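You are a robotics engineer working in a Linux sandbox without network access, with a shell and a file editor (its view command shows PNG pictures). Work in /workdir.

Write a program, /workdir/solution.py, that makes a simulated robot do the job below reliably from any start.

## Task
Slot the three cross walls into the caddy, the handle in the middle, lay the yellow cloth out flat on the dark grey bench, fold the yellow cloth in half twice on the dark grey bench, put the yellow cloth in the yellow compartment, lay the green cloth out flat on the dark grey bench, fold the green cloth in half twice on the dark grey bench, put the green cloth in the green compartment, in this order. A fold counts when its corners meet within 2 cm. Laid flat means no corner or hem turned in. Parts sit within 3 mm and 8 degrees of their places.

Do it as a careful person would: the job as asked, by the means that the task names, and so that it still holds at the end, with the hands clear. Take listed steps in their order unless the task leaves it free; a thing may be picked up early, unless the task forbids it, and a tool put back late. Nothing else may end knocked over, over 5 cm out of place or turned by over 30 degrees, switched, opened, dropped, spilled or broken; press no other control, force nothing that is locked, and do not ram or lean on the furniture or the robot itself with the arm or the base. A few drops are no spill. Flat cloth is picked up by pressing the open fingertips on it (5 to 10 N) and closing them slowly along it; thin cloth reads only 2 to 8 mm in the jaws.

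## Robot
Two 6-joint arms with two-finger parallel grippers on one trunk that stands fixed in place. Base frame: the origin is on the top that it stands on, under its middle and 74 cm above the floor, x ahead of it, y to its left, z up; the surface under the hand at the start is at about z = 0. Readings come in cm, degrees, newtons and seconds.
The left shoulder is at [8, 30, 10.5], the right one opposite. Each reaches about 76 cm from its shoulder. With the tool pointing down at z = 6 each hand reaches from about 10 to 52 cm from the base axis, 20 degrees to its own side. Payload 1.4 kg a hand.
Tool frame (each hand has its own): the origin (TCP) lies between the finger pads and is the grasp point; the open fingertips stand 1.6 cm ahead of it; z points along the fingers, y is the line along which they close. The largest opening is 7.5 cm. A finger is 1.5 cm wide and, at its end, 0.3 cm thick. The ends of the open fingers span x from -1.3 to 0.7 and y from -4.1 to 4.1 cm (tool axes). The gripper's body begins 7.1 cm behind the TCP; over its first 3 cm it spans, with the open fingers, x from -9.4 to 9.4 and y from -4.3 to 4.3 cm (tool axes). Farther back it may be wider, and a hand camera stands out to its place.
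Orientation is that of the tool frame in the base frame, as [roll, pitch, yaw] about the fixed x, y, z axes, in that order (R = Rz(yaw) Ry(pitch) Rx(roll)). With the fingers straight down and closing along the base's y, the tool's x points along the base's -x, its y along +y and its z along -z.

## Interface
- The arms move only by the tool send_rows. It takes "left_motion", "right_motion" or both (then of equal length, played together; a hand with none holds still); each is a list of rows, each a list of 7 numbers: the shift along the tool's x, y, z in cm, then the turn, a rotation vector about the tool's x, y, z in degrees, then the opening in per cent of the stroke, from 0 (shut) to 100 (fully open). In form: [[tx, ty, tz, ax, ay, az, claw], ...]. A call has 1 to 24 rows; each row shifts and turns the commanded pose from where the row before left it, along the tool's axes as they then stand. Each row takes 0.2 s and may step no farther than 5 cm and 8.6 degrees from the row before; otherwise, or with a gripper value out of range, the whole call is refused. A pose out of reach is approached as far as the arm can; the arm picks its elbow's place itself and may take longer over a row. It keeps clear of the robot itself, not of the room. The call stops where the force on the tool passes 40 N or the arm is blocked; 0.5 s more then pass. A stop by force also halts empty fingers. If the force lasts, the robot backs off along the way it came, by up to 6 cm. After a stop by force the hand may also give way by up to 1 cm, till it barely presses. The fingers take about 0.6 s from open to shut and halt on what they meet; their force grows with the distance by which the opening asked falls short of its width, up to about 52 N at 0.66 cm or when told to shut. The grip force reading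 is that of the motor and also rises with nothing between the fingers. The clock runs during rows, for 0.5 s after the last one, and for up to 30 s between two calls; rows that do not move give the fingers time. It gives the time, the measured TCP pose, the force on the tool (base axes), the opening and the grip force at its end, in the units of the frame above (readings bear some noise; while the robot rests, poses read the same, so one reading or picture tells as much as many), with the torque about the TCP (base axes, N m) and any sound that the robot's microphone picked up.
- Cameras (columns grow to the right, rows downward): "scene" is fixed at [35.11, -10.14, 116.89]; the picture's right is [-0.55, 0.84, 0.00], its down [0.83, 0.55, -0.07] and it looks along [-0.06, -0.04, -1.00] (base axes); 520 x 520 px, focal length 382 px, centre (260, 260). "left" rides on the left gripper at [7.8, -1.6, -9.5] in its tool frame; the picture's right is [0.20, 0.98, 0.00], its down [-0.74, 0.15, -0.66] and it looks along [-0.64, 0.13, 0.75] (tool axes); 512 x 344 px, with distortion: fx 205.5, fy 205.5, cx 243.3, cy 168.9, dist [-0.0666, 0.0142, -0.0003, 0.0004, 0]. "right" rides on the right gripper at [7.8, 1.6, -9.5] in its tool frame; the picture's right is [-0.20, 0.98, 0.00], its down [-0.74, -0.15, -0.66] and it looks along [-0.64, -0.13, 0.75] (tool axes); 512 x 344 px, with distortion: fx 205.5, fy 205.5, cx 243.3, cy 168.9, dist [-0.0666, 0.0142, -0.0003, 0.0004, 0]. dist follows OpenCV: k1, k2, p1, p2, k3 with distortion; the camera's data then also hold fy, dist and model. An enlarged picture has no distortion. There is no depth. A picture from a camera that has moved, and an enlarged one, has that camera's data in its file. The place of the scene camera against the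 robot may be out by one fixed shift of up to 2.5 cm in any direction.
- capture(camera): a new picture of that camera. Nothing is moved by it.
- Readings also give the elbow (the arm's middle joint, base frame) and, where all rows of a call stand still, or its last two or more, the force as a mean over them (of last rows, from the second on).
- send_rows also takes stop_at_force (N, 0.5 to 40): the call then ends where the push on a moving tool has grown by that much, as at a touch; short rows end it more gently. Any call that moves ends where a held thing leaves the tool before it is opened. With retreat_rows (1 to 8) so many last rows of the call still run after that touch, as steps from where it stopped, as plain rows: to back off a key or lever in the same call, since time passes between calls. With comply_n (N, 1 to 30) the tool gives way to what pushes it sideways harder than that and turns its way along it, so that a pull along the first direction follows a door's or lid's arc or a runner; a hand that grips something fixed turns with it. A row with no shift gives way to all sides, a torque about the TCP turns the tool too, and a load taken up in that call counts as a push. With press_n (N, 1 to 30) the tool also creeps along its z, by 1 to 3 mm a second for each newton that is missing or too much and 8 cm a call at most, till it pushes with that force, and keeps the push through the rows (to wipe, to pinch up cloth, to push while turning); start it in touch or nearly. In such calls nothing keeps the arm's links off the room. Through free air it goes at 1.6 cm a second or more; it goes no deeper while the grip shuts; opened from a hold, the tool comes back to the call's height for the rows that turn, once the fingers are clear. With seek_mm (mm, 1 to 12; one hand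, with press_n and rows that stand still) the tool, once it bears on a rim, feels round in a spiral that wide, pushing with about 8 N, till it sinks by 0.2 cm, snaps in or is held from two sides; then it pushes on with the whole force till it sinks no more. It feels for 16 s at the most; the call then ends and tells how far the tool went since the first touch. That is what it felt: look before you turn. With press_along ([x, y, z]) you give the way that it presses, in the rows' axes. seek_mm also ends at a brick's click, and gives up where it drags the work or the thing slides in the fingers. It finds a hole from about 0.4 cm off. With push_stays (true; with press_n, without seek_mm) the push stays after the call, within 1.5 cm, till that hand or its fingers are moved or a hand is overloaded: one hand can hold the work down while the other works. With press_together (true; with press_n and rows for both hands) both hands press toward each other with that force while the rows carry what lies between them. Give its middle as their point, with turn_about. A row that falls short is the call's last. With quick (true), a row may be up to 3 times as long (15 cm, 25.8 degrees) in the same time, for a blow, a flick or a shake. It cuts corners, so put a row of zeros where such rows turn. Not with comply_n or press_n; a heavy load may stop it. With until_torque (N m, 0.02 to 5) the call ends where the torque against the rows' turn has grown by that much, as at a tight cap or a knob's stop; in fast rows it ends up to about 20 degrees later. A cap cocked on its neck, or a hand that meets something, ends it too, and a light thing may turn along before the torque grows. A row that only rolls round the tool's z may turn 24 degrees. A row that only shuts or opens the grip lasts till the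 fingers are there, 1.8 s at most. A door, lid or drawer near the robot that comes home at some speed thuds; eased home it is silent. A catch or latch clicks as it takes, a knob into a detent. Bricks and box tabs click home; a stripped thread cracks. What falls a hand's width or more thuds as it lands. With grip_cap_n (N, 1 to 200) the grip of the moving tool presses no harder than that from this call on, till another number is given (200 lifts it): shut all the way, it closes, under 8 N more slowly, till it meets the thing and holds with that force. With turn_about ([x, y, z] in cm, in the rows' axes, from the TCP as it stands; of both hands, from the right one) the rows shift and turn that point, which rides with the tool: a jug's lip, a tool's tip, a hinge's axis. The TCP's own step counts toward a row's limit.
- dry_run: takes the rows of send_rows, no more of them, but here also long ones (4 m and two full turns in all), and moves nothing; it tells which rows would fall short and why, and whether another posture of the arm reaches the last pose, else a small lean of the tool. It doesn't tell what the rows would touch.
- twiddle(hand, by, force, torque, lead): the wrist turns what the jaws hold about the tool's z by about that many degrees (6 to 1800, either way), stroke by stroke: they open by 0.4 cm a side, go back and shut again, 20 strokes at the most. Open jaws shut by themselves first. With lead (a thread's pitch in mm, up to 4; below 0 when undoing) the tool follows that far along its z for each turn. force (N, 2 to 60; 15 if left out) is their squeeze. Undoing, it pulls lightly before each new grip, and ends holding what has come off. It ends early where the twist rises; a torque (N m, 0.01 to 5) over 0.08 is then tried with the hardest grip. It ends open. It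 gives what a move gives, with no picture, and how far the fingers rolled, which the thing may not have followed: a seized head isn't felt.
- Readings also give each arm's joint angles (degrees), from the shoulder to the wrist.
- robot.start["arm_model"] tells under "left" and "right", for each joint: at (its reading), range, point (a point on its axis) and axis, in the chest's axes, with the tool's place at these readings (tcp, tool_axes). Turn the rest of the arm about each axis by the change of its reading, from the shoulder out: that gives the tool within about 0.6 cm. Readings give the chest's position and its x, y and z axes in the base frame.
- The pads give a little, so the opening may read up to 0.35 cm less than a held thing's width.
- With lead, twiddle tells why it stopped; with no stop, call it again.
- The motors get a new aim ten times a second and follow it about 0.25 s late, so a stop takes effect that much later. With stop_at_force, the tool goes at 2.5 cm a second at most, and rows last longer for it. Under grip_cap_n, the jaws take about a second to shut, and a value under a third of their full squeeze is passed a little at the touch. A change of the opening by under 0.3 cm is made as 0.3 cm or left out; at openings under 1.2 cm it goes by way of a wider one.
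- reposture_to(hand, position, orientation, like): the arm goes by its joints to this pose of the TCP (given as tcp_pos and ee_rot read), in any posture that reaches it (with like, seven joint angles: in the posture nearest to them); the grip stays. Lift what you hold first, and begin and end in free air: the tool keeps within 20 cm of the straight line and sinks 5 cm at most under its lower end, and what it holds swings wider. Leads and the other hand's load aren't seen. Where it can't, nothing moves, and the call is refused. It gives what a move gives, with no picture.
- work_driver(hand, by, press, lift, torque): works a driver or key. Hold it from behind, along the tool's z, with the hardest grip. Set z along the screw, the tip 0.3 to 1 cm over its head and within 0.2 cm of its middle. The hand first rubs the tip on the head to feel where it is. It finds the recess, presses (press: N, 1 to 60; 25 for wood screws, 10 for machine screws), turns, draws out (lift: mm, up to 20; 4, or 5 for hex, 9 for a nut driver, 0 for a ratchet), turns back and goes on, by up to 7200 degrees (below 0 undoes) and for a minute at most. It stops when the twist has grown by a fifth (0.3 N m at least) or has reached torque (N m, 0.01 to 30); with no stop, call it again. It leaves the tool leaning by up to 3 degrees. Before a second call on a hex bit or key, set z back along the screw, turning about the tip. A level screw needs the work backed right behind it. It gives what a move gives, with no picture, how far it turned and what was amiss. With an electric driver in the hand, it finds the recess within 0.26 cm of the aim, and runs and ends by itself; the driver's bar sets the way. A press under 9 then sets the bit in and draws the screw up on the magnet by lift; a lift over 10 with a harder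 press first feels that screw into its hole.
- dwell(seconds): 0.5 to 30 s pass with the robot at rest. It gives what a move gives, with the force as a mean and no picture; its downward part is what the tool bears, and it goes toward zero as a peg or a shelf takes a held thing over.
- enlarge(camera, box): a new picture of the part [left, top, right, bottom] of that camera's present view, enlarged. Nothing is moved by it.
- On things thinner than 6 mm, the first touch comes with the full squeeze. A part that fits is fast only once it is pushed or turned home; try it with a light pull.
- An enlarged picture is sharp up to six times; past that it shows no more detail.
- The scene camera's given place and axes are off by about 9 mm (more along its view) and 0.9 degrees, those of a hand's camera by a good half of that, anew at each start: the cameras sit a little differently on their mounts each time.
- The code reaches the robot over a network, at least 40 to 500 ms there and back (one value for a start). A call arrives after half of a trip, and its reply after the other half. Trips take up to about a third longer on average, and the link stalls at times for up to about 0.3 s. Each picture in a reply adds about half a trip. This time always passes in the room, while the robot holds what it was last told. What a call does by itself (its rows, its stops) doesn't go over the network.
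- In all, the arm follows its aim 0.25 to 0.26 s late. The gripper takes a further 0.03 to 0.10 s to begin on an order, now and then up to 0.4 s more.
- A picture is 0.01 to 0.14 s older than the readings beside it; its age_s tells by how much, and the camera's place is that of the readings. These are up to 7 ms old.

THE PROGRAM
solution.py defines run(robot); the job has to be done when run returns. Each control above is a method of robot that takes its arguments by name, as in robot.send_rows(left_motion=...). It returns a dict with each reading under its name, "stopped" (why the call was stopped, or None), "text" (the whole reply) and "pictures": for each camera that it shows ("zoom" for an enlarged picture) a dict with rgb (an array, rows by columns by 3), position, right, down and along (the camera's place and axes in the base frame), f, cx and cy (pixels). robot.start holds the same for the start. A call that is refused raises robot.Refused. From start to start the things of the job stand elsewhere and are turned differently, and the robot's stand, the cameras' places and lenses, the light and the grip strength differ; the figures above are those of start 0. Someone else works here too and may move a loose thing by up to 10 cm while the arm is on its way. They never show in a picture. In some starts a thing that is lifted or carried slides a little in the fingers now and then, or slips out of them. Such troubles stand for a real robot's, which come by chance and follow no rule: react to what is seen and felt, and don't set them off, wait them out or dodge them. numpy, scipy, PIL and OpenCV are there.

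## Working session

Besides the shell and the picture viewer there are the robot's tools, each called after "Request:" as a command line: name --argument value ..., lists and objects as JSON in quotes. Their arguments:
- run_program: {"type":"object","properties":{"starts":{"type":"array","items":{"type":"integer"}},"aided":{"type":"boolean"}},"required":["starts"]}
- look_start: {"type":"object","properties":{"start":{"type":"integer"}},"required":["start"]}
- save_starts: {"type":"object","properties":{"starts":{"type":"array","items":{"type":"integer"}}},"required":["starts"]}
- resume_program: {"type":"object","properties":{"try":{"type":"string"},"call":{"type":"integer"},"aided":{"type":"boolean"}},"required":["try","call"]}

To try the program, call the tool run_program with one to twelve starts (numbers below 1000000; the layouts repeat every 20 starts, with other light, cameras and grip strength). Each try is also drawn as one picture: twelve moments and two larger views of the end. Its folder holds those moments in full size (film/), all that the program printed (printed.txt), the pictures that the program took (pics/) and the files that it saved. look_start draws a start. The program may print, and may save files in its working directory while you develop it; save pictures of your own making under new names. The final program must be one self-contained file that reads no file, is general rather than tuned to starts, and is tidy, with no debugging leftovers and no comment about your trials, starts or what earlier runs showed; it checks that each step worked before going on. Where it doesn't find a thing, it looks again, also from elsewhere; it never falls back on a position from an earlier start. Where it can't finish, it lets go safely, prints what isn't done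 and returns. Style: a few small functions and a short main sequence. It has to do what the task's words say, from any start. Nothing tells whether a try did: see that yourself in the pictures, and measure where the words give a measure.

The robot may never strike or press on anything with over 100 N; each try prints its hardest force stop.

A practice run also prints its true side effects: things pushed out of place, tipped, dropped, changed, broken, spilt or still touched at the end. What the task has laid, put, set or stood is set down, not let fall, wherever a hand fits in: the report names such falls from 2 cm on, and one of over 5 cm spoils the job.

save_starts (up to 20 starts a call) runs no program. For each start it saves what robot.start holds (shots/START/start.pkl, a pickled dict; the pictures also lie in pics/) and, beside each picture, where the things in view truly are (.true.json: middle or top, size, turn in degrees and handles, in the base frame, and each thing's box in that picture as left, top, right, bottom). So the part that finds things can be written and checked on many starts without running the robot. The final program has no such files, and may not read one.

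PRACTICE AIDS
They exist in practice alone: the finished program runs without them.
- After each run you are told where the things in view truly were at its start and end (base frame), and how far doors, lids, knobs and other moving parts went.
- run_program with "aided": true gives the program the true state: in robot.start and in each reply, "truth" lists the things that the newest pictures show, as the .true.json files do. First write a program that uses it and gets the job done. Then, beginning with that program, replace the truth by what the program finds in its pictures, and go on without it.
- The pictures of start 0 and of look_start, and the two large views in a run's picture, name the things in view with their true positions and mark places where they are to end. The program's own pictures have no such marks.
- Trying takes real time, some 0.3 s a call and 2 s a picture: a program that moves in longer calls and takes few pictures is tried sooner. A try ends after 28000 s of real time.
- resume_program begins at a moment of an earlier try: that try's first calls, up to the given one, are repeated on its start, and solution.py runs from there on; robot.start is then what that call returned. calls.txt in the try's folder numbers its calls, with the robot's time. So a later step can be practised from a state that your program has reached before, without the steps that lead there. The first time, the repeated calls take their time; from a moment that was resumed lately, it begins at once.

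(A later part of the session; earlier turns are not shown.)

View /workdir/v/all0.png

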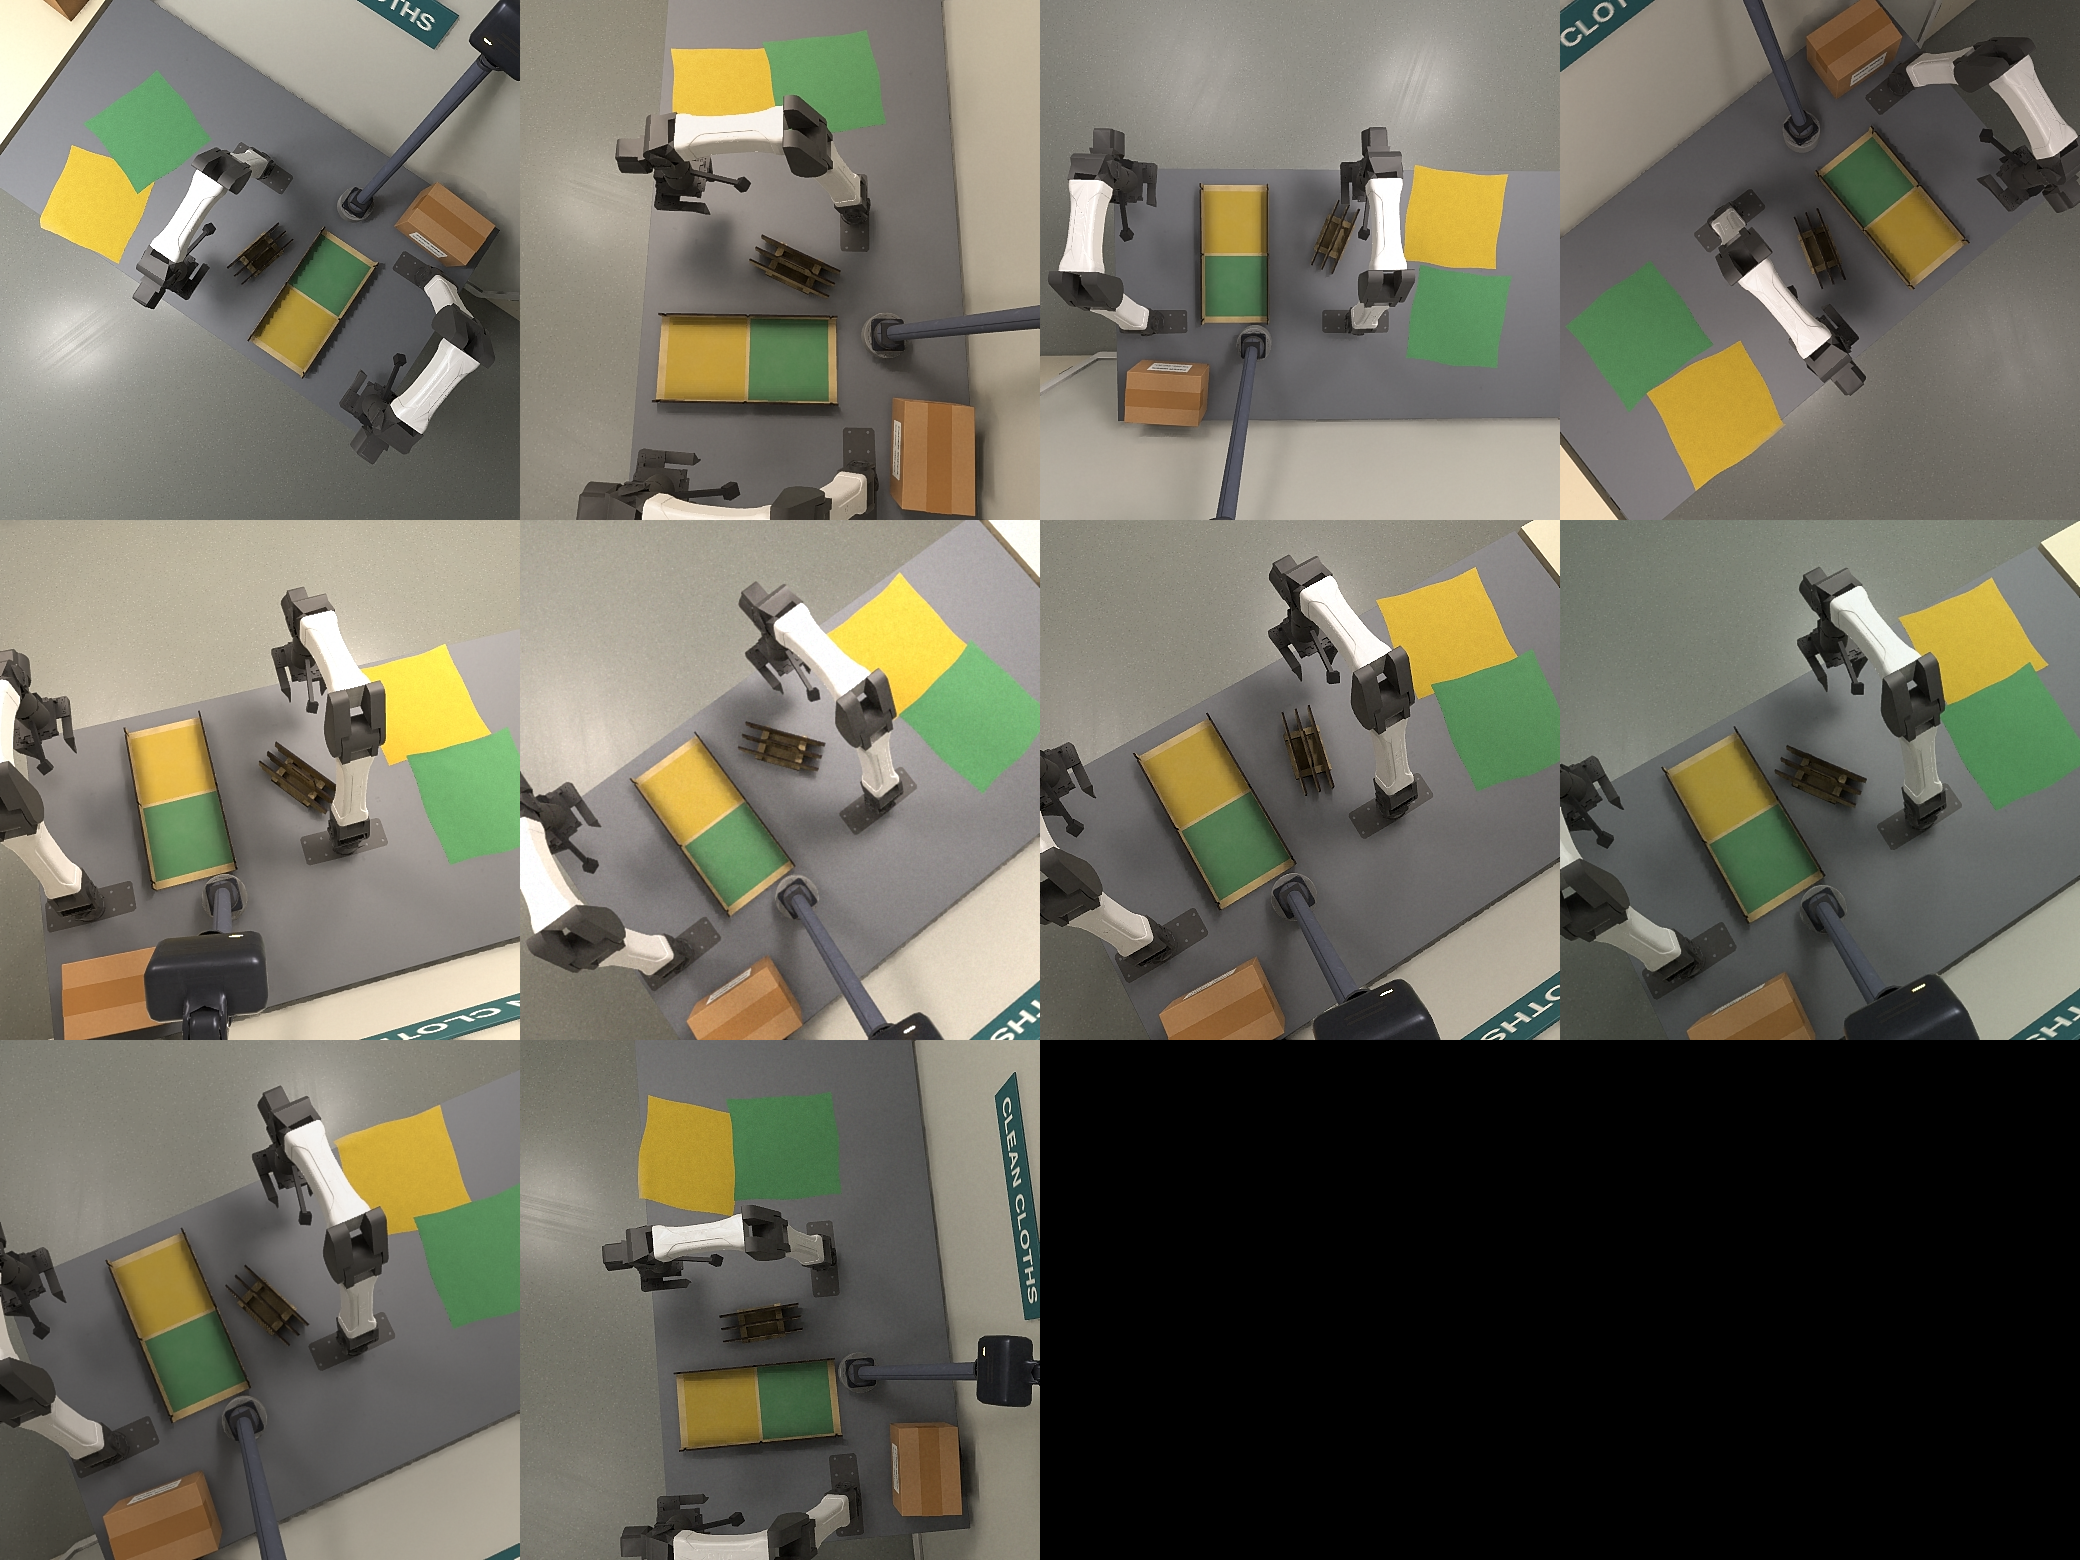

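View /workdir/v/all1.png

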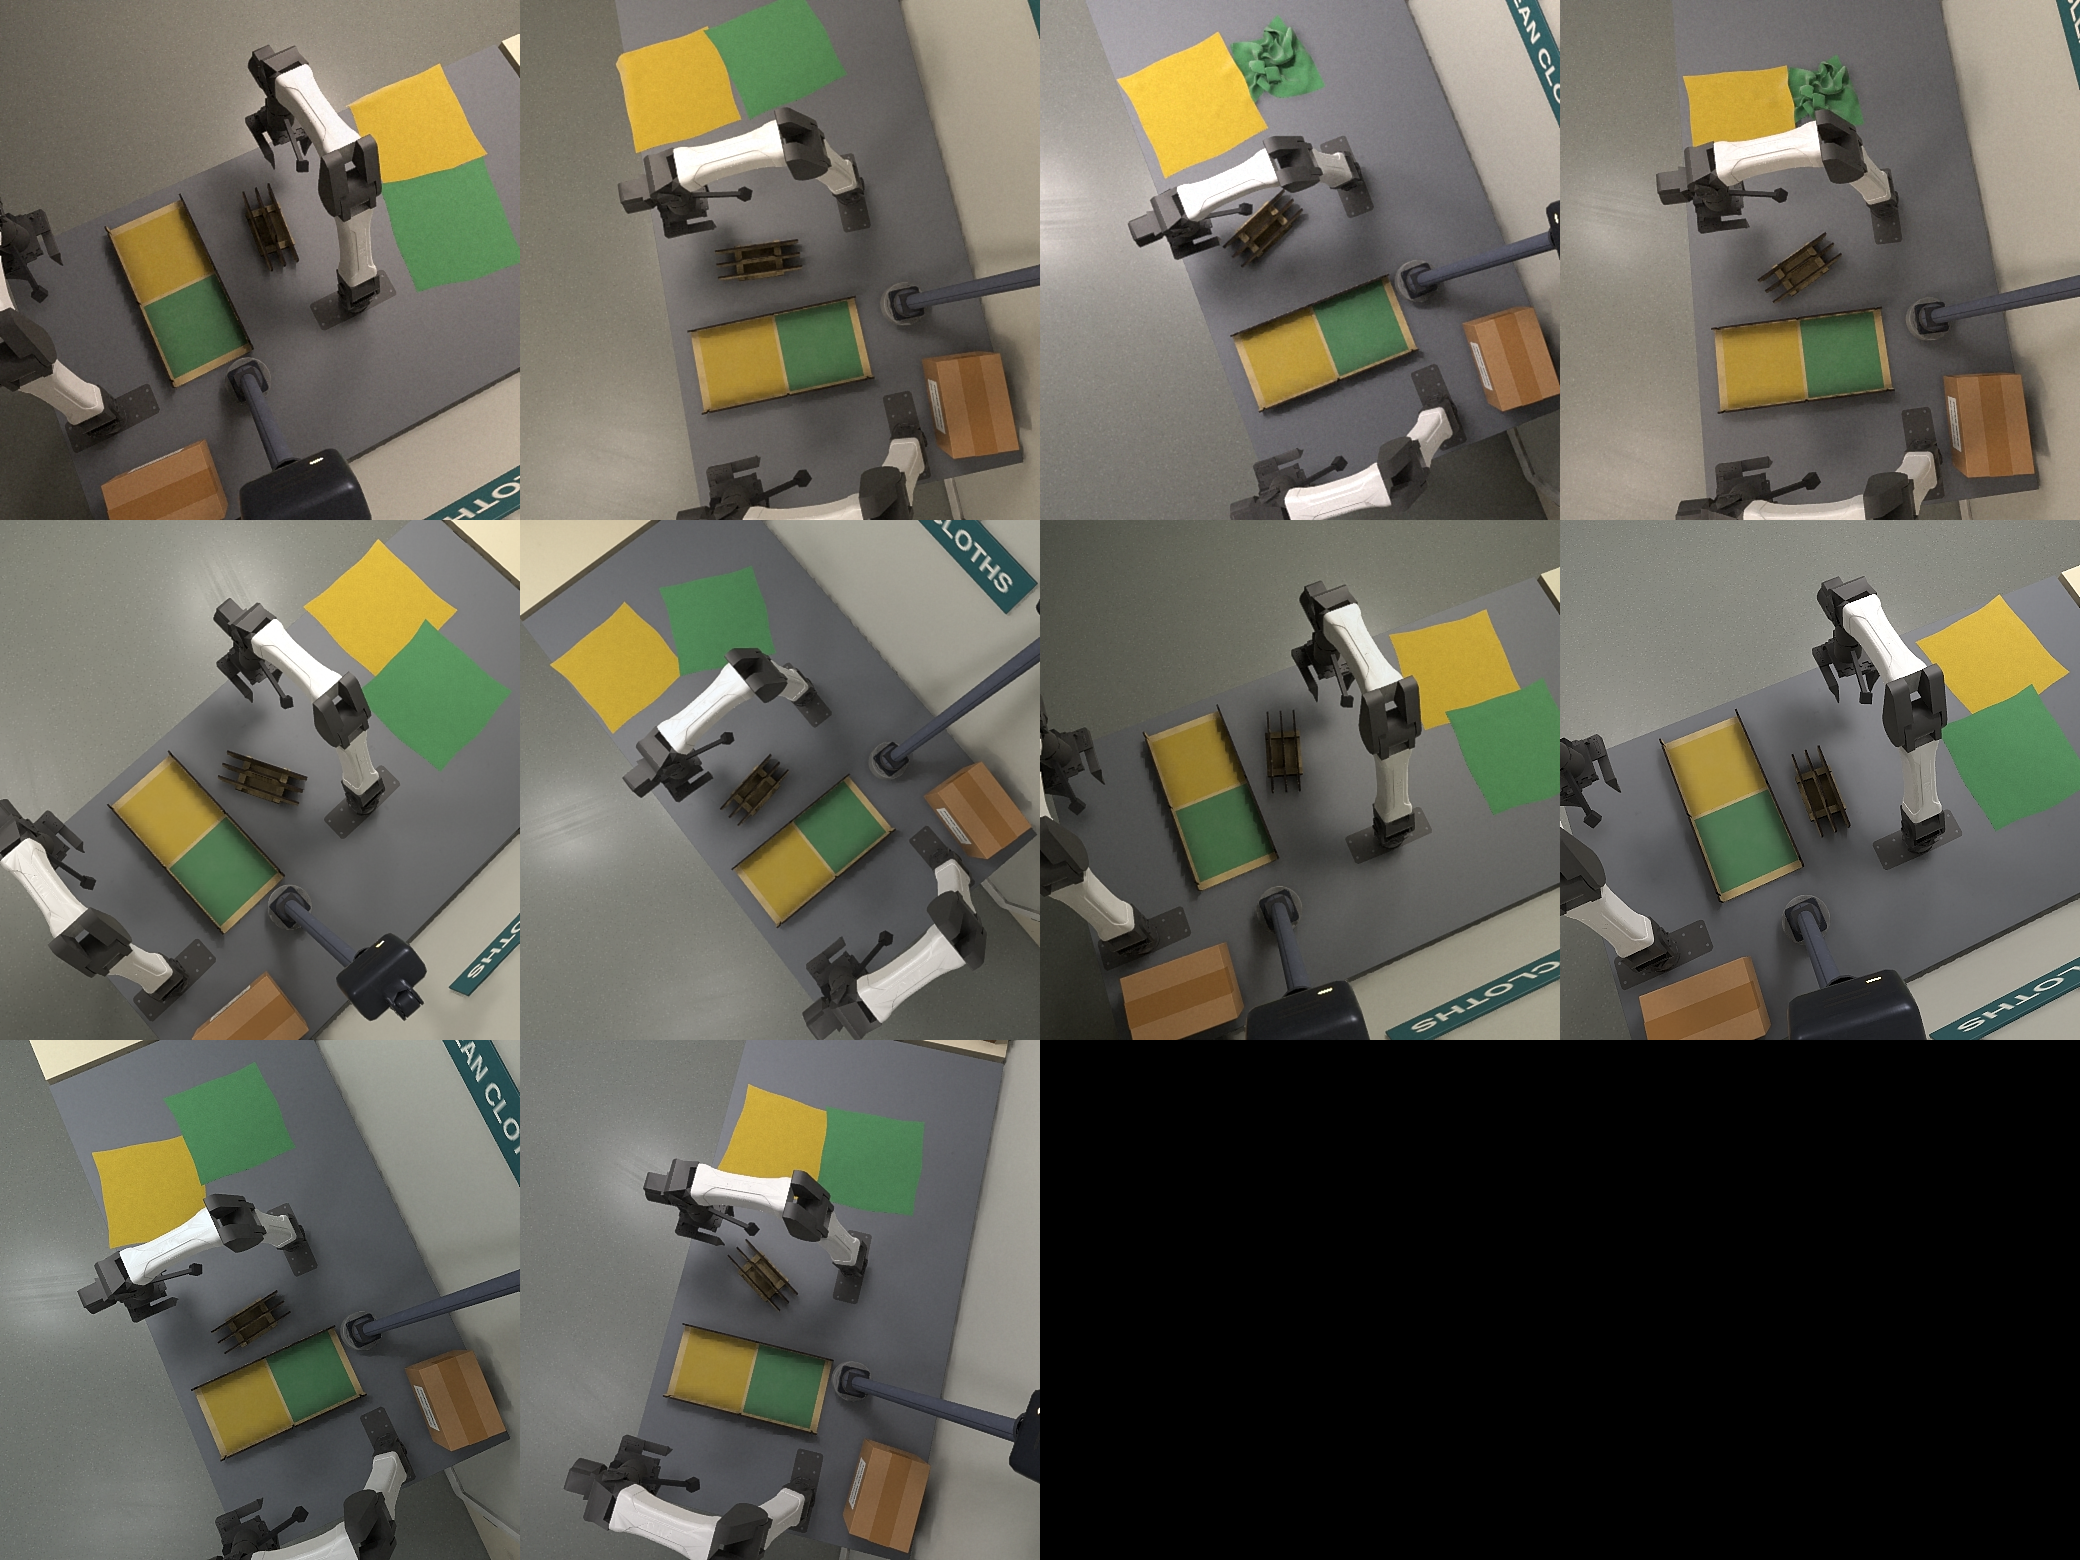

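```bash
cd /workdir; python3 -c "
import json,pickle,numpy as np
for i in range(20):
    T=json.load(open(f'shots/{i}/pics/000_scene.true.json'))['things']
    d=pickle.load(open(f'shots/{i}/start.pkl','rb'))
    p=d['pictures']['scene']
    print(i,'cam',p['position'],p['along'],p['f'],p['rgb'].shape, d['chest position'], d['right_tcp_pos'])
    for t in T:
        if 'cloth' in t['name'] and 'caddy' not in t['name']:
            print('   ',t['name'],t['centre'],t.get('own_corners'),t['top_z'],t['lies_open'], [k for k in t if k not in ('name','centre','corners','top_z','own_corners','lies_open','box')])
        elif t['name'] in('wall rest','cloth caddy','dark grey bench', 'handle wall','yellow compartment'): print('   ',t['name'],t.get('centre',t.get('top')),t['size'],t['yaw'])
    print('   ', [t['name'] for t in T if t['name'] not in ('end wall','handle wall','yellow cloth','green cloth','wall rest','cloth caddy','dark grey bench','yellow compartment','green compartment')])
"
```

```text
0 cam [ 35.11 -10.14 116.89] [-0.0581 -0.038  -0.9976] 382.2 (520, 520, 3) [-0.0, 0.0, 10.5] [39.83, -29.34, 12.43]
    handle wall [28.1, -15.3, 3.6] [20.2, 0.5, 6.2] 165.0
    yellow cloth [43.2, -65.6, 0.0] [[59.5, -76.8, -2.7], [54.6, -49.3, 0.1], [26.7, -54.8, 0.1], [32.8, -82.3, 0.3]] 0.4 1.0 []
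    dark grey bench [18.5, -29.0, 0.0] [138.0, 73.0] 90.0
    yellow compartment [40.4, 5.5, 0.5] [18.2, 18.2] 90.0
    green cloth [15.8, -65.2, 0.1] [[25.3, -83.5, 0.1], [33.9, -56.8, 0.1], [7.1, -47.6, 0.1], [-1.6, -74.4, 0.1]] 0.3 1.0 []
    wall rest [28.1, -15.3, 0.8] [8.6, 11.2, 1.5] 75.0
    cloth caddy [31.0, 5.5, 2.0] [19.4, 40.4, 4.0] 90.0
    []
1 cam [ 22.6    8.53 112.82] [ 0.0054 -0.233  -0.9725] 466.5 (520, 520, 3) [-0.01, 0.01, 10.48] [39.77, -29.44, 12.4]
    handle wall [20.5, -15.6, 3.6] [20.2, 0.5, 6.2] 155.0
    yellow cloth [38.9, -61.6, 0.0] [[54.2, -75.4, 0.1], [52.8, -47.3, 0.1], [24.5, -48.3, 0.1], [25.8, -76.4, 0.1]] 0.2 1.0 []
    dark grey bench [18.5, -29.0, 0.0] [138.0, 73.0] 90.0
    yellow compartment [40.4, 5.5, 0.5] [18.2, 18.2] 90.0
    green cloth [13.1, -65.6, 0.1] [[29.8, -77.7, 0.1], [25.4, -49.9, 0.2], [-2.7, -53.9, 0.1], [1.7, -81.7, 0.1]] 0.3 1.0 []
    wall rest [20.5, -15.6, 0.8] [8.6, 11.2, 1.5] 65.0
    cloth caddy [31.0, 5.5, 2.0] [19.4, 40.4, 4.0] 90.0
    []
2 cam [ 28.52 -11.16 116.93] [-0.0308 -0.0198 -0.9993] 390.7 (520, 520, 3) [-0.02, 0.0, 10.49] [39.83, -29.45, 12.15]
    handle wall [31.1, -23.4, 3.6] [20.2, 0.5, 6.2] 157.0
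    yellow cloth [36.7, -59.3, 0.1] [[49.9, -75.1, 0.1], [52.5, -47.1, 0.1], [24.3, -44.0, 0.1], [21.7, -72.0, 0.3]] 0.3 1.0 []
    dark grey bench [13.5, -29.0, 0.0] [138.0, 73.0] 90.0
    yellow compartment [35.4, 5.5, 0.5] [18.2, 18.2] 90.0
    green cloth [6.9, -61.0, 0.0] [[19.7, -77.2, 0.1], [23.0, -49.2, 0.1], [-5.1, -45.4, 0.1], [-8.4, -73.4, 0.1]] 0.2 1.0 []
    wall rest [31.1, -23.4, 0.8] [8.6, 11.2, 1.5] 67.0
    cloth caddy [26.0, 5.5, 2.0] [19.4, 40.4, 4.0] 90.0
    []
3 cam [ 33.78 -22.99 117.75] [-0.0474  0.0387 -0.9981] 428.1 (520, 520, 3) [0.01, 0.0, 10.5] [39.82, -29.37, 12.44]
    handle wall [27.4, -16.2, 3.6] [20.2, 0.5, 6.2] 162.0
    yellow cloth [43.9, -64.1, 0.0] [[55.8, -81.0, 0.1], [58.3, -53.3, -3.7], [32.8, -47.8, 0.1], [27.9, -75.6, 0.1]] 0.3 1.0 []
    yellow compartment [40.4, 5.5, 0.5] [18.2, 18.2] 90.0
    green cloth [14.5, -67.4, 0.0] [[28.9, -82.1, 0.1], [29.3, -54.0, 0.1], [0.9, -53.2, 0.1], [0.6, -81.3, 0.1]] 0.2 1.0 []
    wall rest [27.4, -16.2, 0.8] [8.6, 11.2, 1.5] 72.0
    cloth caddy [31.0, 5.5, 2.0] [19.4, 40.4, 4.0] 90.0
    []
4 cam [-11.68  -6.34 110.03] [ 0.324  -0.0846 -0.9422] 466.8 (520, 520, 3) [0.0, -0.01, 10.5] [39.72, -29.38, 12.21]
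    handle wall [23.1, -24.0, 3.6] [20.2, 0.5, 6.2] -143.0
    yellow cloth [36.0, -59.9, 0.1] [[51.4, -73.6, 0.1], [49.8, -45.5, 0.1], [21.4, -46.7, 0.1], [23.1, -74.8, 0.3]] 0.3 1.0 []
    yellow compartment [35.4, 5.5, 0.5] [18.2, 18.2] 90.0
    green cloth [8.8, -65.7, 0.1] [[23.9, -79.7, 0.1], [22.9, -51.7, 0.2], [-5.5, -52.2, 0.1], [-4.4, -80.3, 0.1]] 0.4 1.0 []
    wall rest [23.1, -24.0, 0.8] [8.6, 11.2, 1.5] 127.0
    cloth caddy [26.0, 5.5, 2.0] [19.4, 40.4, 4.0] 90.0
    []
5 cam [ 12.44  -4.64 115.71] [ 0.1081 -0.0832 -0.9907] 462.6 (520, 520, 3) [0.01, 0.0, 10.51] [39.78, -29.44, 12.1]
    handle wall [30.7, -18.9, 3.6] [20.2, 0.5, 6.2] -143.0
    yellow cloth [34.2, -58.8, 0.0] [[49.8, -72.3, 0.1], [47.8, -44.3, 0.1], [19.5, -45.8, 0.1], [21.5, -73.8, 0.1]] 0.2 1.0 []
    dark grey bench [13.5, -29.0, 0.0] [138.0, 73.0] 90.0
    yellow compartment [35.4, 5.5, 0.5] [18.2, 18.2] 90.0
    green cloth [7.6, -63.2, 0.1] [[24.2, -75.3, 0.1], [19.9, -47.5, 0.2], [-8.2, -51.5, 0.1], [-3.8, -79.3, 0.1]] 0.3 1.0 []
    wall rest [30.7, -18.9, 0.8] [8.6, 11.2, 1.5] 127.0
    cloth caddy [26.0, 5.5, 2.0] [19.4, 40.4, 4.0] 90.0
    []
6 cam [  3.63  -0.3  113.37] [ 0.1845 -0.1176 -0.9758] 487.4 (520, 520, 3) [-0.01, 0.01, 10.51] [39.88, -29.4, 12.1]
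    handle wall [26.8, -19.7, 3.6] [20.2, 0.5, 6.2] 165.0
    yellow cloth [35.5, -66.4, 0.0] [[47.2, -83.4, 0.1], [52.4, -55.7, 0.1], [24.5, -50.1, 0.1], [19.4, -77.7, 0.1]] 0.2 1.0 []
    dark grey bench [13.5, -29.0, 0.0] [138.0, 73.0] 90.0
    yellow compartment [35.4, 5.5, 0.5] [18.2, 18.2] 90.0
    green cloth [9.3, -65.5, 0.1] [[21.0, -82.5, 0.1], [26.2, -54.8, 0.1], [-1.6, -49.2, 0.1], [-6.8, -76.8, 0.1]] 0.2 1.0 []
    wall rest [26.8, -19.7, 0.8] [8.6, 11.2, 1.5] 75.0
    cloth caddy [26.0, 5.5, 2.0] [19.4, 40.4, 4.0] 90.0
    []
7 cam [ -0.14   1.56 112.16] [ 0.2172 -0.1333 -0.967 ] 485.3 (520, 520, 3) [-0.0, -0.0, 10.5] [39.82, -29.44, 12.14]
    handle wall [25.5, -15.1, 3.6] [20.2, 0.5, 6.2] -145.0
    yellow cloth [35.9, -66.9, 0.1] [[48.9, -82.9, 0.1], [51.8, -54.9, 0.1], [23.7, -51.5, 0.1], [20.8, -79.5, 0.3]] 0.3 1.0 []
    dark grey bench [13.5, -29.0, 0.0] [138.0, 73.0] 90.0
    yellow compartment [35.4, 5.5, 0.5] [18.2, 18.2] 90.0
    green cloth [10.4, -60.7, 0.1] [[24.0, -76.2, 0.1], [25.9, -48.1, 0.1], [-2.4, -45.8, 0.1], [-4.2, -73.8, 0.1]] 0.2 1.0 []
    wall rest [25.5, -15.1, 0.8] [8.6, 11.2, 1.5] 125.0
    cloth caddy [26.0, 5.5, 2.0] [19.4, 40.4, 4.0] 90.0
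    []
8 cam [ 10.11  -9.23 115.97] [ 0.1183 -0.0515 -0.9916] 470.1 (520, 520, 3) [0.02, 0.01, 10.5] [39.87, -29.45, 12.1]
    handle wall [21.5, -15.0, 3.6] [20.2, 0.5, 6.2] -157.0
    yellow cloth [38.1, -58.9, 0.0] [[50.6, -75.3, 0.1], [53.5, -47.5, -2.2], [26.4, -43.1, 0.1], [22.6, -71.0, 0.1]] 0.3 1.0 []
    dark grey bench [13.5, -29.0, 0.0] [138.0, 73.0] 90.0
    yellow compartment [35.4, 5.5, 0.5] [18.2, 18.2] 90.0
    green cloth [11.3, -68.4, 0.1] [[24.4, -84.3, 0.1], [27.2, -56.3, 0.1], [-1.0, -53.1, 0.1], [-3.7, -81.1, 0.1]] 0.2 1.0 []
    wall rest [21.5, -15.0, 0.8] [8.6, 11.2, 1.5] 113.0
    cloth caddy [26.0, 5.5, 2.0] [19.4, 40.4, 4.0] 90.0
    []
9 cam [ 20.29  -5.99 151.7 ] [-0.0078 -0.097  -0.9953] 579.5 (520, 520, 3) [0.01, 0.0, 10.5] [39.76, -29.35, 12.13]
    handle wall [23.4, -14.6, 3.6] [20.2, 0.5, 6.2] -176.0
    yellow cloth [38.0, -60.6, 0.0] [[48.3, -78.5, 0.1], [53.4, -51.4, -3.7], [28.5, -43.4, 0.1], [21.0, -70.5, 0.1]] 0.3 1.0 []
    dark grey bench [13.5, -29.0, 0.0] [138.0, 73.0] 90.0
    yellow compartment [35.4, 5.5, 0.5] [18.2, 18.2] 90.0
    green cloth [13.1, -61.0, 0.1] [[27.7, -75.6, 0.1], [27.8, -47.5, 0.2], [-0.6, -46.9, 0.1], [-0.7, -75.0, 0.1]] 0.2 1.0 []
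    wall rest [23.4, -14.6, 0.8] [8.6, 11.2, 1.5] 94.0
    cloth caddy [26.0, 5.5, 2.0] [19.4, 40.4, 4.0] 90.0
    []
10 cam [ -2.6   -1.33 112.33] [ 0.2344 -0.1133 -0.9655] 475.9 (520, 520, 3) [-0.0, -0.02, 10.5] [39.88, -29.4, 12.16]
    handle wall [29.7, -19.9, 3.6] [20.2, 0.5, 6.2] 174.0
    yellow cloth [39.0, -66.0, 0.0] [[52.2, -81.9, 0.1], [53.2, -54.0, -3.0], [26.7, -50.7, 0.1], [24.0, -78.7, 0.3]] 0.4 1.0 []
    dark grey bench [13.5, -29.0, 0.0] [138.0, 73.0] 90.0
    yellow compartment [35.4, 5.5, 0.5] [18.2, 18.2] 90.0
    green cloth [12.1, -60.5, 0.1] [[24.0, -77.3, 0.2], [28.8, -49.6, 0.1], [1.0, -44.3, 0.1], [-3.8, -72.0, 0.1]] 0.3 1.0 []
    wall rest [29.7, -19.9, 0.8] [8.6, 11.2, 1.5] 84.0
    cloth caddy [26.0, 5.5, 2.0] [19.4, 40.4, 4.0] 90.0
    []
11 cam [ 27.53   0.96 115.19] [-0.03   -0.1505 -0.9882] 462.3 (520, 520, 3) [-0.01, -0.01, 10.5] [39.76, -29.36, 12.46]
    handle wall [31.6, -17.5, 3.6] [20.2, 0.5, 6.2] 176.0
    yellow cloth [44.3, -66.8, 0.0] [[59.3, -79.3, -3.2], [57.0, -51.4, 0.1], [28.8, -54.8, 0.1], [32.7, -82.7, 0.1]] 0.5 1.0 []
    dark grey bench [18.5, -29.0, 0.0] [138.0, 73.0] 90.0
    yellow compartment [40.4, 5.5, 0.5] [18.2, 18.2] 90.0
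    green cloth [16.2, -71.2, 0.1] [[34.1, -81.5, 0.3], [26.8, -54.3, 0.1], [-0.8, -61.3, 0.1], [6.6, -88.4, 0.1]] 0.3 1.0 []
    wall rest [31.6, -17.5, 0.8] [8.6, 11.2, 1.5] 86.0
    cloth caddy [31.0, 5.5, 2.0] [19.4, 40.4, 4.0] 90.0
    []
12 cam [ 26.5   -5.05 151.59] [-0.0277 -0.0731 -0.9969] 612.0 (520, 520, 3) [-0.0, -0.0, 10.51] [39.86, -29.37, 12.19]
    handle wall [29.8, -25.2, 3.6] [20.2, 0.5, 6.2] -157.0
    yellow cloth [34.8, -60.8, 0.1] [[50.5, -73.8, 0.1], [48.0, -45.9, 0.1], [19.7, -48.5, 0.1], [22.5, -75.9, 0.3]] 2.1 1.0 []
    dark grey bench [13.5, -29.0, 0.0] [138.0, 73.0] 90.0
    yellow compartment [35.4, 5.5, 0.5] [18.2, 18.2] 90.0
    green cloth [12.9, -63.9, 1.2] [[7.0, -74.7, 0.2], [21.0, -71.8, 0.1], [21.6, -55.2, 0.1], [2.6, -53.2, 0.1]] 4.3 0.43 []
    wall rest [29.8, -25.2, 0.8] [8.6, 11.2, 1.5] 113.0
    cloth caddy [26.0, 5.5, 2.0] [19.4, 40.4, 4.0] 90.0
    []
13 cam [ 26.65   5.77 114.08] [-0.0268 -0.194  -0.9806] 462.0 (520, 520, 3) [-0.02, 0.01, 10.5] [39.8, -29.31, 12.38]
    handle wall [29.0, -16.1, 3.6] [20.2, 0.5, 6.2] -151.0
    yellow cloth [39.6, -58.9, 0.1] [[54.4, -73.1, 0.1], [53.8, -45.0, 0.1], [25.4, -45.5, 0.1], [26.1, -72.8, 0.3]] 2.1 1.0 []
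    dark grey bench [18.5, -29.0, 0.0] [138.0, 73.0] 90.0
    yellow compartment [40.4, 5.5, 0.5] [18.2, 18.2] 90.0
    green cloth [17.9, -63.9, 1.2] [[12.0, -74.7, 0.2], [26.0, -71.8, 0.1], [26.5, -55.1, 0.1], [7.6, -53.2, 0.1]] 4.3 0.43 []
    wall rest [29.0, -16.1, 0.8] [8.6, 11.2, 1.5] 119.0
    cloth caddy [31.0, 5.5, 2.0] [19.4, 40.4, 4.0] 90.0
    []
14 cam [  2.79   6.5  148.09] [ 0.1598 -0.1471 -0.9761] 618.4 (520, 520, 3) [-0.0, 0.0, 10.49] [39.91, -29.4, 12.11]
    handle wall [26.2, -16.1, 3.6] [20.2, 0.5, 6.2] -152.0
    yellow cloth [38.1, -68.7, 0.0] [[53.0, -83.0, -0.1], [52.4, -54.8, 0.1], [24.0, -55.0, 0.1], [24.7, -83.1, 0.3]] 0.3 1.0 []
    dark grey bench [13.5, -29.0, 0.0] [138.0, 73.0] 90.0
    yellow compartment [35.4, 5.5, 0.5] [18.2, 18.2] 90.0
    green cloth [13.0, -62.0, 0.1] [[28.6, -75.5, 0.1], [26.6, -47.4, 0.1], [-1.8, -49.0, 0.1], [0.3, -77.1, 0.1]] 0.2 1.0 []
    wall rest [26.2, -16.1, 0.8] [8.6, 11.2, 1.5] 118.0
    cloth caddy [26.0, 5.5, 2.0] [19.4, 40.4, 4.0] 90.0
    []
15 cam [ 34.25  -3.07 115.93] [-0.0784 -0.0943 -0.9924] 415.9 (520, 520, 3) [0.0, -0.01, 10.49] [39.73, -29.4, 12.43]
    handle wall [33.3, -16.8, 3.6] [20.2, 0.5, 6.2] -171.0
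    yellow cloth [41.2, -69.5, 0.1] [[56.9, -82.9, 0.1], [54.7, -54.8, 0.1], [26.4, -56.6, 0.1], [28.6, -84.6, 0.3]] 0.3 1.0 []
    dark grey bench [18.5, -29.0, 0.0] [138.0, 73.0] 90.0
    yellow compartment [40.4, 5.5, 0.5] [18.2, 18.2] 90.0
    green cloth [10.8, -62.6, 0.0] [[18.2, -81.9, 0.1], [29.6, -56.2, 0.1], [3.9, -44.2, 0.1], [-7.5, -70.0, 0.1]] 0.2 1.0 []
    wall rest [33.3, -16.8, 0.8] [8.6, 11.2, 1.5] 99.0
    cloth caddy [31.0, 5.5, 2.0] [19.4, 40.4, 4.0] 90.0
    []
16 cam [ -3.48  -3.83 111.82] [ 0.2717 -0.1135 -0.9557] 470.2 (520, 520, 3) [0.0, 0.01, 10.5] [39.86, -29.36, 12.41]
    handle wall [34.1, -14.7, 3.6] [20.2, 0.5, 6.2] 162.0
    yellow cloth [38.7, -65.3, 0.0] [[51.7, -81.3, 0.1], [54.7, -53.3, 0.1], [26.5, -49.9, 0.1], [23.6, -77.9, 0.1]] 0.2 1.0 []
    dark grey bench [18.5, -29.0, 0.0] [138.0, 73.0] 90.0
    yellow compartment [40.4, 5.5, 0.5] [18.2, 18.2] 90.0
    green cloth [13.8, -69.7, 0.1] [[27.8, -84.9, 0.1], [29.0, -56.7, 0.1], [0.7, -55.1, 0.1], [-0.5, -83.2, 0.1]] 0.2 1.0 []
    wall rest [34.1, -14.7, 0.8] [8.6, 11.2, 1.5] 72.0
    cloth caddy [31.0, 5.5, 2.0] [19.4, 40.4, 4.0] 90.0
    []
17 cam [ -4.77  -0.53 110.41] [ 0.2933 -0.1291 -0.9473] 484.7 (520, 520, 3) [-0.02, -0.0, 10.49] [39.83, -29.34, 12.41]
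    handle wall [24.7, -14.3, 3.6] [20.2, 0.5, 6.2] 176.0
    yellow cloth [39.9, -69.3, 0.1] [[56.5, -81.5, 0.1], [52.3, -53.7, 0.1], [24.2, -57.5, 0.1], [28.4, -85.3, 0.3]] 0.3 1.0 []
    dark grey bench [18.5, -29.0, 0.0] [138.0, 73.0] 90.0
    yellow compartment [40.4, 5.5, 0.5] [18.2, 18.2] 90.0
    green cloth [14.5, -60.7, 0.1] [[29.5, -74.9, 0.2], [28.7, -46.7, 0.1], [0.4, -47.1, 0.1], [1.2, -75.2, 0.1]] 0.2 1.0 []
    wall rest [24.7, -14.3, 0.8] [8.6, 11.2, 1.5] 86.0
    cloth caddy [31.0, 5.5, 2.0] [19.4, 40.4, 4.0] 90.0
    []
18 cam [ 24.93  -6.46 116.45] [-0.043  -0.0994 -0.9941] 432.3 (520, 520, 3) [-0.01, 0.01, 10.51] [39.78, -29.46, 12.15]
    handle wall [25.2, -13.7, 3.6] [20.2, 0.5, 6.2] -172.0
    yellow cloth [35.4, -58.3, 0.0] [[46.9, -75.4, 0.1], [52.4, -47.8, 0.1], [24.6, -41.8, 0.1], [19.2, -69.4, 0.1]] 0.2 1.0 []
    dark grey bench [13.5, -29.0, 0.0] [138.0, 73.0] 90.0
    yellow compartment [35.4, 5.5, 0.5] [18.2, 18.2] 90.0
    green cloth [8.0, -67.5, 0.1] [[22.6, -82.1, 0.1], [22.6, -54.0, 0.2], [-5.7, -53.4, 0.1], [-5.8, -81.6, 0.1]] 0.2 1.0 []
    wall rest [25.2, -13.7, 0.8] [8.6, 11.2, 1.5] 98.0
    cloth caddy [26.0, 5.5, 2.0] [19.4, 40.4, 4.0] 90.0
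    []
19 cam [ 18.3   -2.92 115.71] [ 0.0299 -0.1302 -0.991 ] 418.4 (520, 520, 3) [-0.0, 0.0, 10.52] [39.79, -29.33, 12.16]
    handle wall [29.1, -21.5, 3.6] [20.2, 0.5, 6.2] 147.0
    yellow cloth [33.5, -59.9, 0.0] [[46.8, -75.7, 0.1], [49.2, -47.6, 0.1], [21.0, -44.7, 0.1], [18.6, -72.8, 0.1]] 0.2 1.0 []
    dark grey bench [13.5, -29.0, 0.0] [138.0, 73.0] 90.0
    yellow compartment [35.4, 5.5, 0.5] [18.2, 18.2] 90.0
    green cloth [7.6, -60.8, 0.1] [[23.3, -74.2, 0.1], [21.1, -46.1, 0.2], [-7.2, -47.9, 0.1], [-5.0, -76.0, 0.1]] 0.2 1.0 []
    wall rest [29.1, -21.5, 0.8] [8.6, 11.2, 1.5] 57.0
    cloth caddy [26.0, 5.5, 2.0] [19.4, 40.4, 4.0] 90.0
    []
```

```bash
cd /workdir; cat > solution.py <<'EOF'
import numpy as np, time, pickle
from scipy.spatial.transform import Rotation as Rot

def pose(r, h):
    return np.array(r[h+'_tcp_pos'], float), Rot.from_euler('xyz', r[h+'_ee_rot'], degrees=True).as_matrix()

def down(yaw, lean=0):
    return (Rot.from_euler('z', yaw, degrees=True)*Rot.from_euler('y', -lean, degrees=True)).as_matrix() @ np.diag([-1., 1, -1])

def rows(p0, R0, p1, R1, g, step=3, turn=6):
    rv = Rot.from_matrix(R0.T @ R1).as_rotvec(degrees=True)
    n = int(max(1, np.ceil(np.linalg.norm(p1-p0)/step), np.ceil(np.linalg.norm(rv)/turn)))
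    out = []; R = R0
    for i in range(n):
        out.append([*(R.T @ (p1-p0)/n), *(rv/n), g])
        R = R @ Rot.from_rotvec(rv/n, degrees=True).as_matrix()
    return [[float(v) for v in r] for r in out]

def px(c, p):
    d = np.array(p)-c['position']
    return np.array([c['cx']+c['f']*d@c['right']/(d@c['along']), c['cy']+c['f']*d@c['down']/(d@c['along'])])

def run(robot):
    print([m for m in dir(robot) if not m.startswith('_')])
    r = robot.start
    c = r['pictures']['scene']
    for p, w in (((31,5.5,2),85), ((28,-15,2),44), ((50,5.5,2),44), ((31,5.5,2),44)):
        u = px(c, p)
        t=time.time()
        z = robot.enlarge(camera='scene', box=[int(u[0]-w), int(u[1]-w), int(u[0]+w), int(u[1]+w)])
        print(time.time()-t, list(z.keys()), z['text'])
        print({k:(v if k!='rgb' else v.shape) for k,v in z['pictures']['zoom'].items()})
    p, R = pose(r, 'right')
    for p1, R1 in (((28,-15,16), down(15)), ((28,-15,16), down(60)), ((31,5.5,12), down(55)), ((31,5.5,12), down(90)), ((22,0,12), down(0)), ((22,0,12), down(-45)), ((22,0,12), down(-90))):
        p1 = np.array(p1, float)
        t=time.time()
        r = robot.send_rows(right_motion=rows(p, R, p1, R1, 100))
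        print(time.time()-t, p1, r['text'], list(r.get('pictures',{}).keys()))
        p, R = p1, R1
        t=time.time()
        z = robot.capture(camera='right')
        print(time.time()-t, list(z.keys()))
    z = robot.enlarge(camera='right', box=[100,50,300,200])
    print({k:(v if k!='rgb' else v.shape) for k,v in z['pictures']['zoom'].items()})
    print(robot.dry_run(right_motion=[[0,0,0,0,0,0,100],[50,0,0,0,0,0,100]]))
    r = robot.send_rows(right_motion=[[0,0,0,0,0,0,100]]); print(r['right_tcp_pos'], r['right_ee_rot'])
    r = robot.send_rows(right_motion=[[0,0,0,0,0,0,100]]); print(r['right_tcp_pos'], r['right_ee_rot'])
    r = robot.send_rows(right_motion=[[0,0,0,0,0,0,100]]); print(r['right_tcp_pos'], r['right_ee_rot'])
EOF
```

```text
(no output)
```

Request:
run_program --starts '[0]' --aided true

```text
start 0: the program ran to its end; ended at 21 s after 23 calls; force stops 0; side effects: none; picture: runs/003_start0/film.png
truly, at the start (base frame, cm): end wall middle [27.3, -18.4, 2.3], turned 165.0 degrees; handle wall middle [28.1, -15.3, 3.6], turned 165.0 degrees; end wall middle [28.9, -12.2, 2.3], turned 165.0 degrees; yellow cloth middle [43.2, -65.6, 0.0], its own corners [[59.5, -76.8, -2.7], [54.6, -49.3, 0.1], [26.7, -54.8, 0.1], [32.8, -82.3, 0.3]], 100% lying open; dark grey bench top [18.5, -29.0, 0.0], turned 90.0 degrees; yellow compartment top [40.4, 5.5, 0.5], turned 90.0 degrees; green cloth middle [15.8, -65.2, 0.1], its own corners [[25.3, -83.5, 0.1], [33.9, -56.8, 0.1], [7.1, -47.6, 0.1], [-1.6, -74.4, 0.1]], 100% lying open; green compartment top [21.6, 5.5, 0.5], turned 90.0 degrees; wall rest middle [28.1, -15.3, 0.8], turned 75.0 degrees; cloth caddy middle [31.0, 5.5, 2.0], turned 90.0 degrees
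truly, at the end (base frame, cm): end wall middle [27.3, -18.4, 2.3], turned 165.0 degrees; handle wall middle [28.1, -15.3, 3.6], turned 165.0 degrees; end wall middle [28.9, -12.2, 2.3], turned 165.0 degrees; yellow cloth middle [43.2, -65.6, 0.0], its own corners [[59.5, -76.8, -2.7], [54.6, -49.3, 0.1], [26.7, -54.8, 0.1], [32.8, -82.3, 0.3]], 100% lying open; dark grey bench top [18.5, -29.0, 0.0], turned 90.0 degrees; yellow compartment top [40.4, 5.5, 0.5], turned 90.0 degrees; green cloth middle [15.8, -65.2, 0.1], its own corners [[25.3, -83.5, 0.1], [33.9, -56.8, 0.1], [7.1, -47.6, 0.1], [-1.6, -74.4, 0.1]], 100% lying open; green compartment top [21.6, 5.5, 0.5], turned 90.0 degrees; wall rest middle [28.1, -15.3, 0.8], turned 75.0 degrees; cloth caddy middle [31.0, 5.5, 2.0], turned 90.0 degrees; wipes carton middle [-8.0, 24.0, 5.5], turned 86.0 degrees
0, 1.0, 0.0], [0.0, 0.0, 1.0]] []
0.8497283458709717 ['stopped', 'text', 'taken', 'truth', 'pictures']
{'position': array([19.99,  1.57, 22.35]), 'right': array([ 0.9831,  0.1828, -0.0109]), 'down': array([ 0.1453, -0.7419,  0.6546]), 'along': array([ 0.1116, -0.6451, -0.7559]), 'f': 451.8, 'cx': 357.7, 'cy': 274.7, 'age_s': 0.051, 'rgb': (346, 512, 3)}
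{'stopped': None, 'text': 'right hand would fall short: row 2 (row 2: joint 6 at its end (1 is at the shoulder); short by 49.8 cm and 0.0 degrees; no clear posture reaches the last pose from here)', 'right hand would fall short': 'row 2 (row 2: joint 6 at its end (1 is at the shoulder); short by 49.8 cm and 0.0 degrees; no clear posture reaches the last pose from here)', 'truth': [{'name': 'end wall', 'centre': [27.3, -18.4, 2.3], 'size': [20.2, 0.5, 3.5], 'yaw': 165.0, 'tilt': 0, 'foot_top_z': [0.5, 4.0]}, {'name': 'handle wall', 'centre': [28.1, -15.3, 3.6], 'size': [20.2, 0.5, 6.2], 'yaw': 165.0, 'tilt': 0, 'foot_top_z': [0.5, 6.7]}, {'name': 'end wall', 'centre': [28.9, -12.2, 2.3], 'size': [20.2, 0.5, 3.5], 'yaw': 165.0, 'tilt': 0, 'foot_top_z': [0.5, 4.0]}, {'name': 'yellow cloth', 'centre': [43.2, -65.6, 0.0], 'corners': [[59.5, -76.8, -2.7], [54.6, -49.3, 0.1], [26.7, -54.8, 0.1], [32.8, -82.3, 0.3]], 'top_z': 0.4, 'own_corners': [[59.5, -76.8, -2.7], [54.6, -49.3, 0.1], [26.7, -54.8, 0.1], [32.8, -82.3, 0.3]], 'lies_open': 1.0}, {'name': 'dark grey bench', 'top': [18.5, -29.0, 0.0], 'size': [138.0, 73.0], 'yaw': 90.0}, {'name': 'yellow compartment', 'top': [40.4, 5.5, 0.5], 'size': [18.2, 18.2], 'yaw': 90.0}, {'name': 'green cloth', 'centre': [15.8, -65.2, 0.1], 'corners': [[33.9, -56.8, 0.1], [7.1, -47.6, 0.1], [-1.6, -74.4, 0.1], [25.3, -83.5, 0.1]], 'top_z': 0.3, 'own_corners': [[25.3, -83.5, 0.1], [33.9, -56.8, 0.1], [7.1, -47.6, 0.1], [-1.6, -74.4, 0.1]], 'lies_open': 1.0}, {'name': 'green compartment', 'top': [21.6, 5.5, 0.5], 'size': [18.2, 18.2], 'yaw': 90.0}, {'name': 'wall rest', 'centre': [28.1, -15.3, 0.8], 'size': [8.6, 11.2, 1.5], 'yaw': 75.0, 'tilt': 0, 'foot_top_z': [0.0, 1.5]}, {'name': 'cloth caddy', 'centre': [31.0, 5.5, 2.0], 'size': [19.4, 40.4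, 4.0], 'yaw': 90.0, 'tilt': 0, 'foot_top_z': [0.0, 4.0]}, {'name': 'wipes carton', 'centre': [-8.0, 24.0, 5.5], 'size': [20.0, 14.0, 11.0], 'yaw': 86.0, 'tilt': 0, 'foot_top_z': [0.0, 11.0]}], 'pictures': {}}
[21.28, -6.28, 12.91] [-179.4, -0.2, 112.2]
[21.28, -6.28, 12.9] [-179.4, -0.2, 112.2]
[21.27, -6.29, 12.9] [-179.4, -0.2, 112.2]
```

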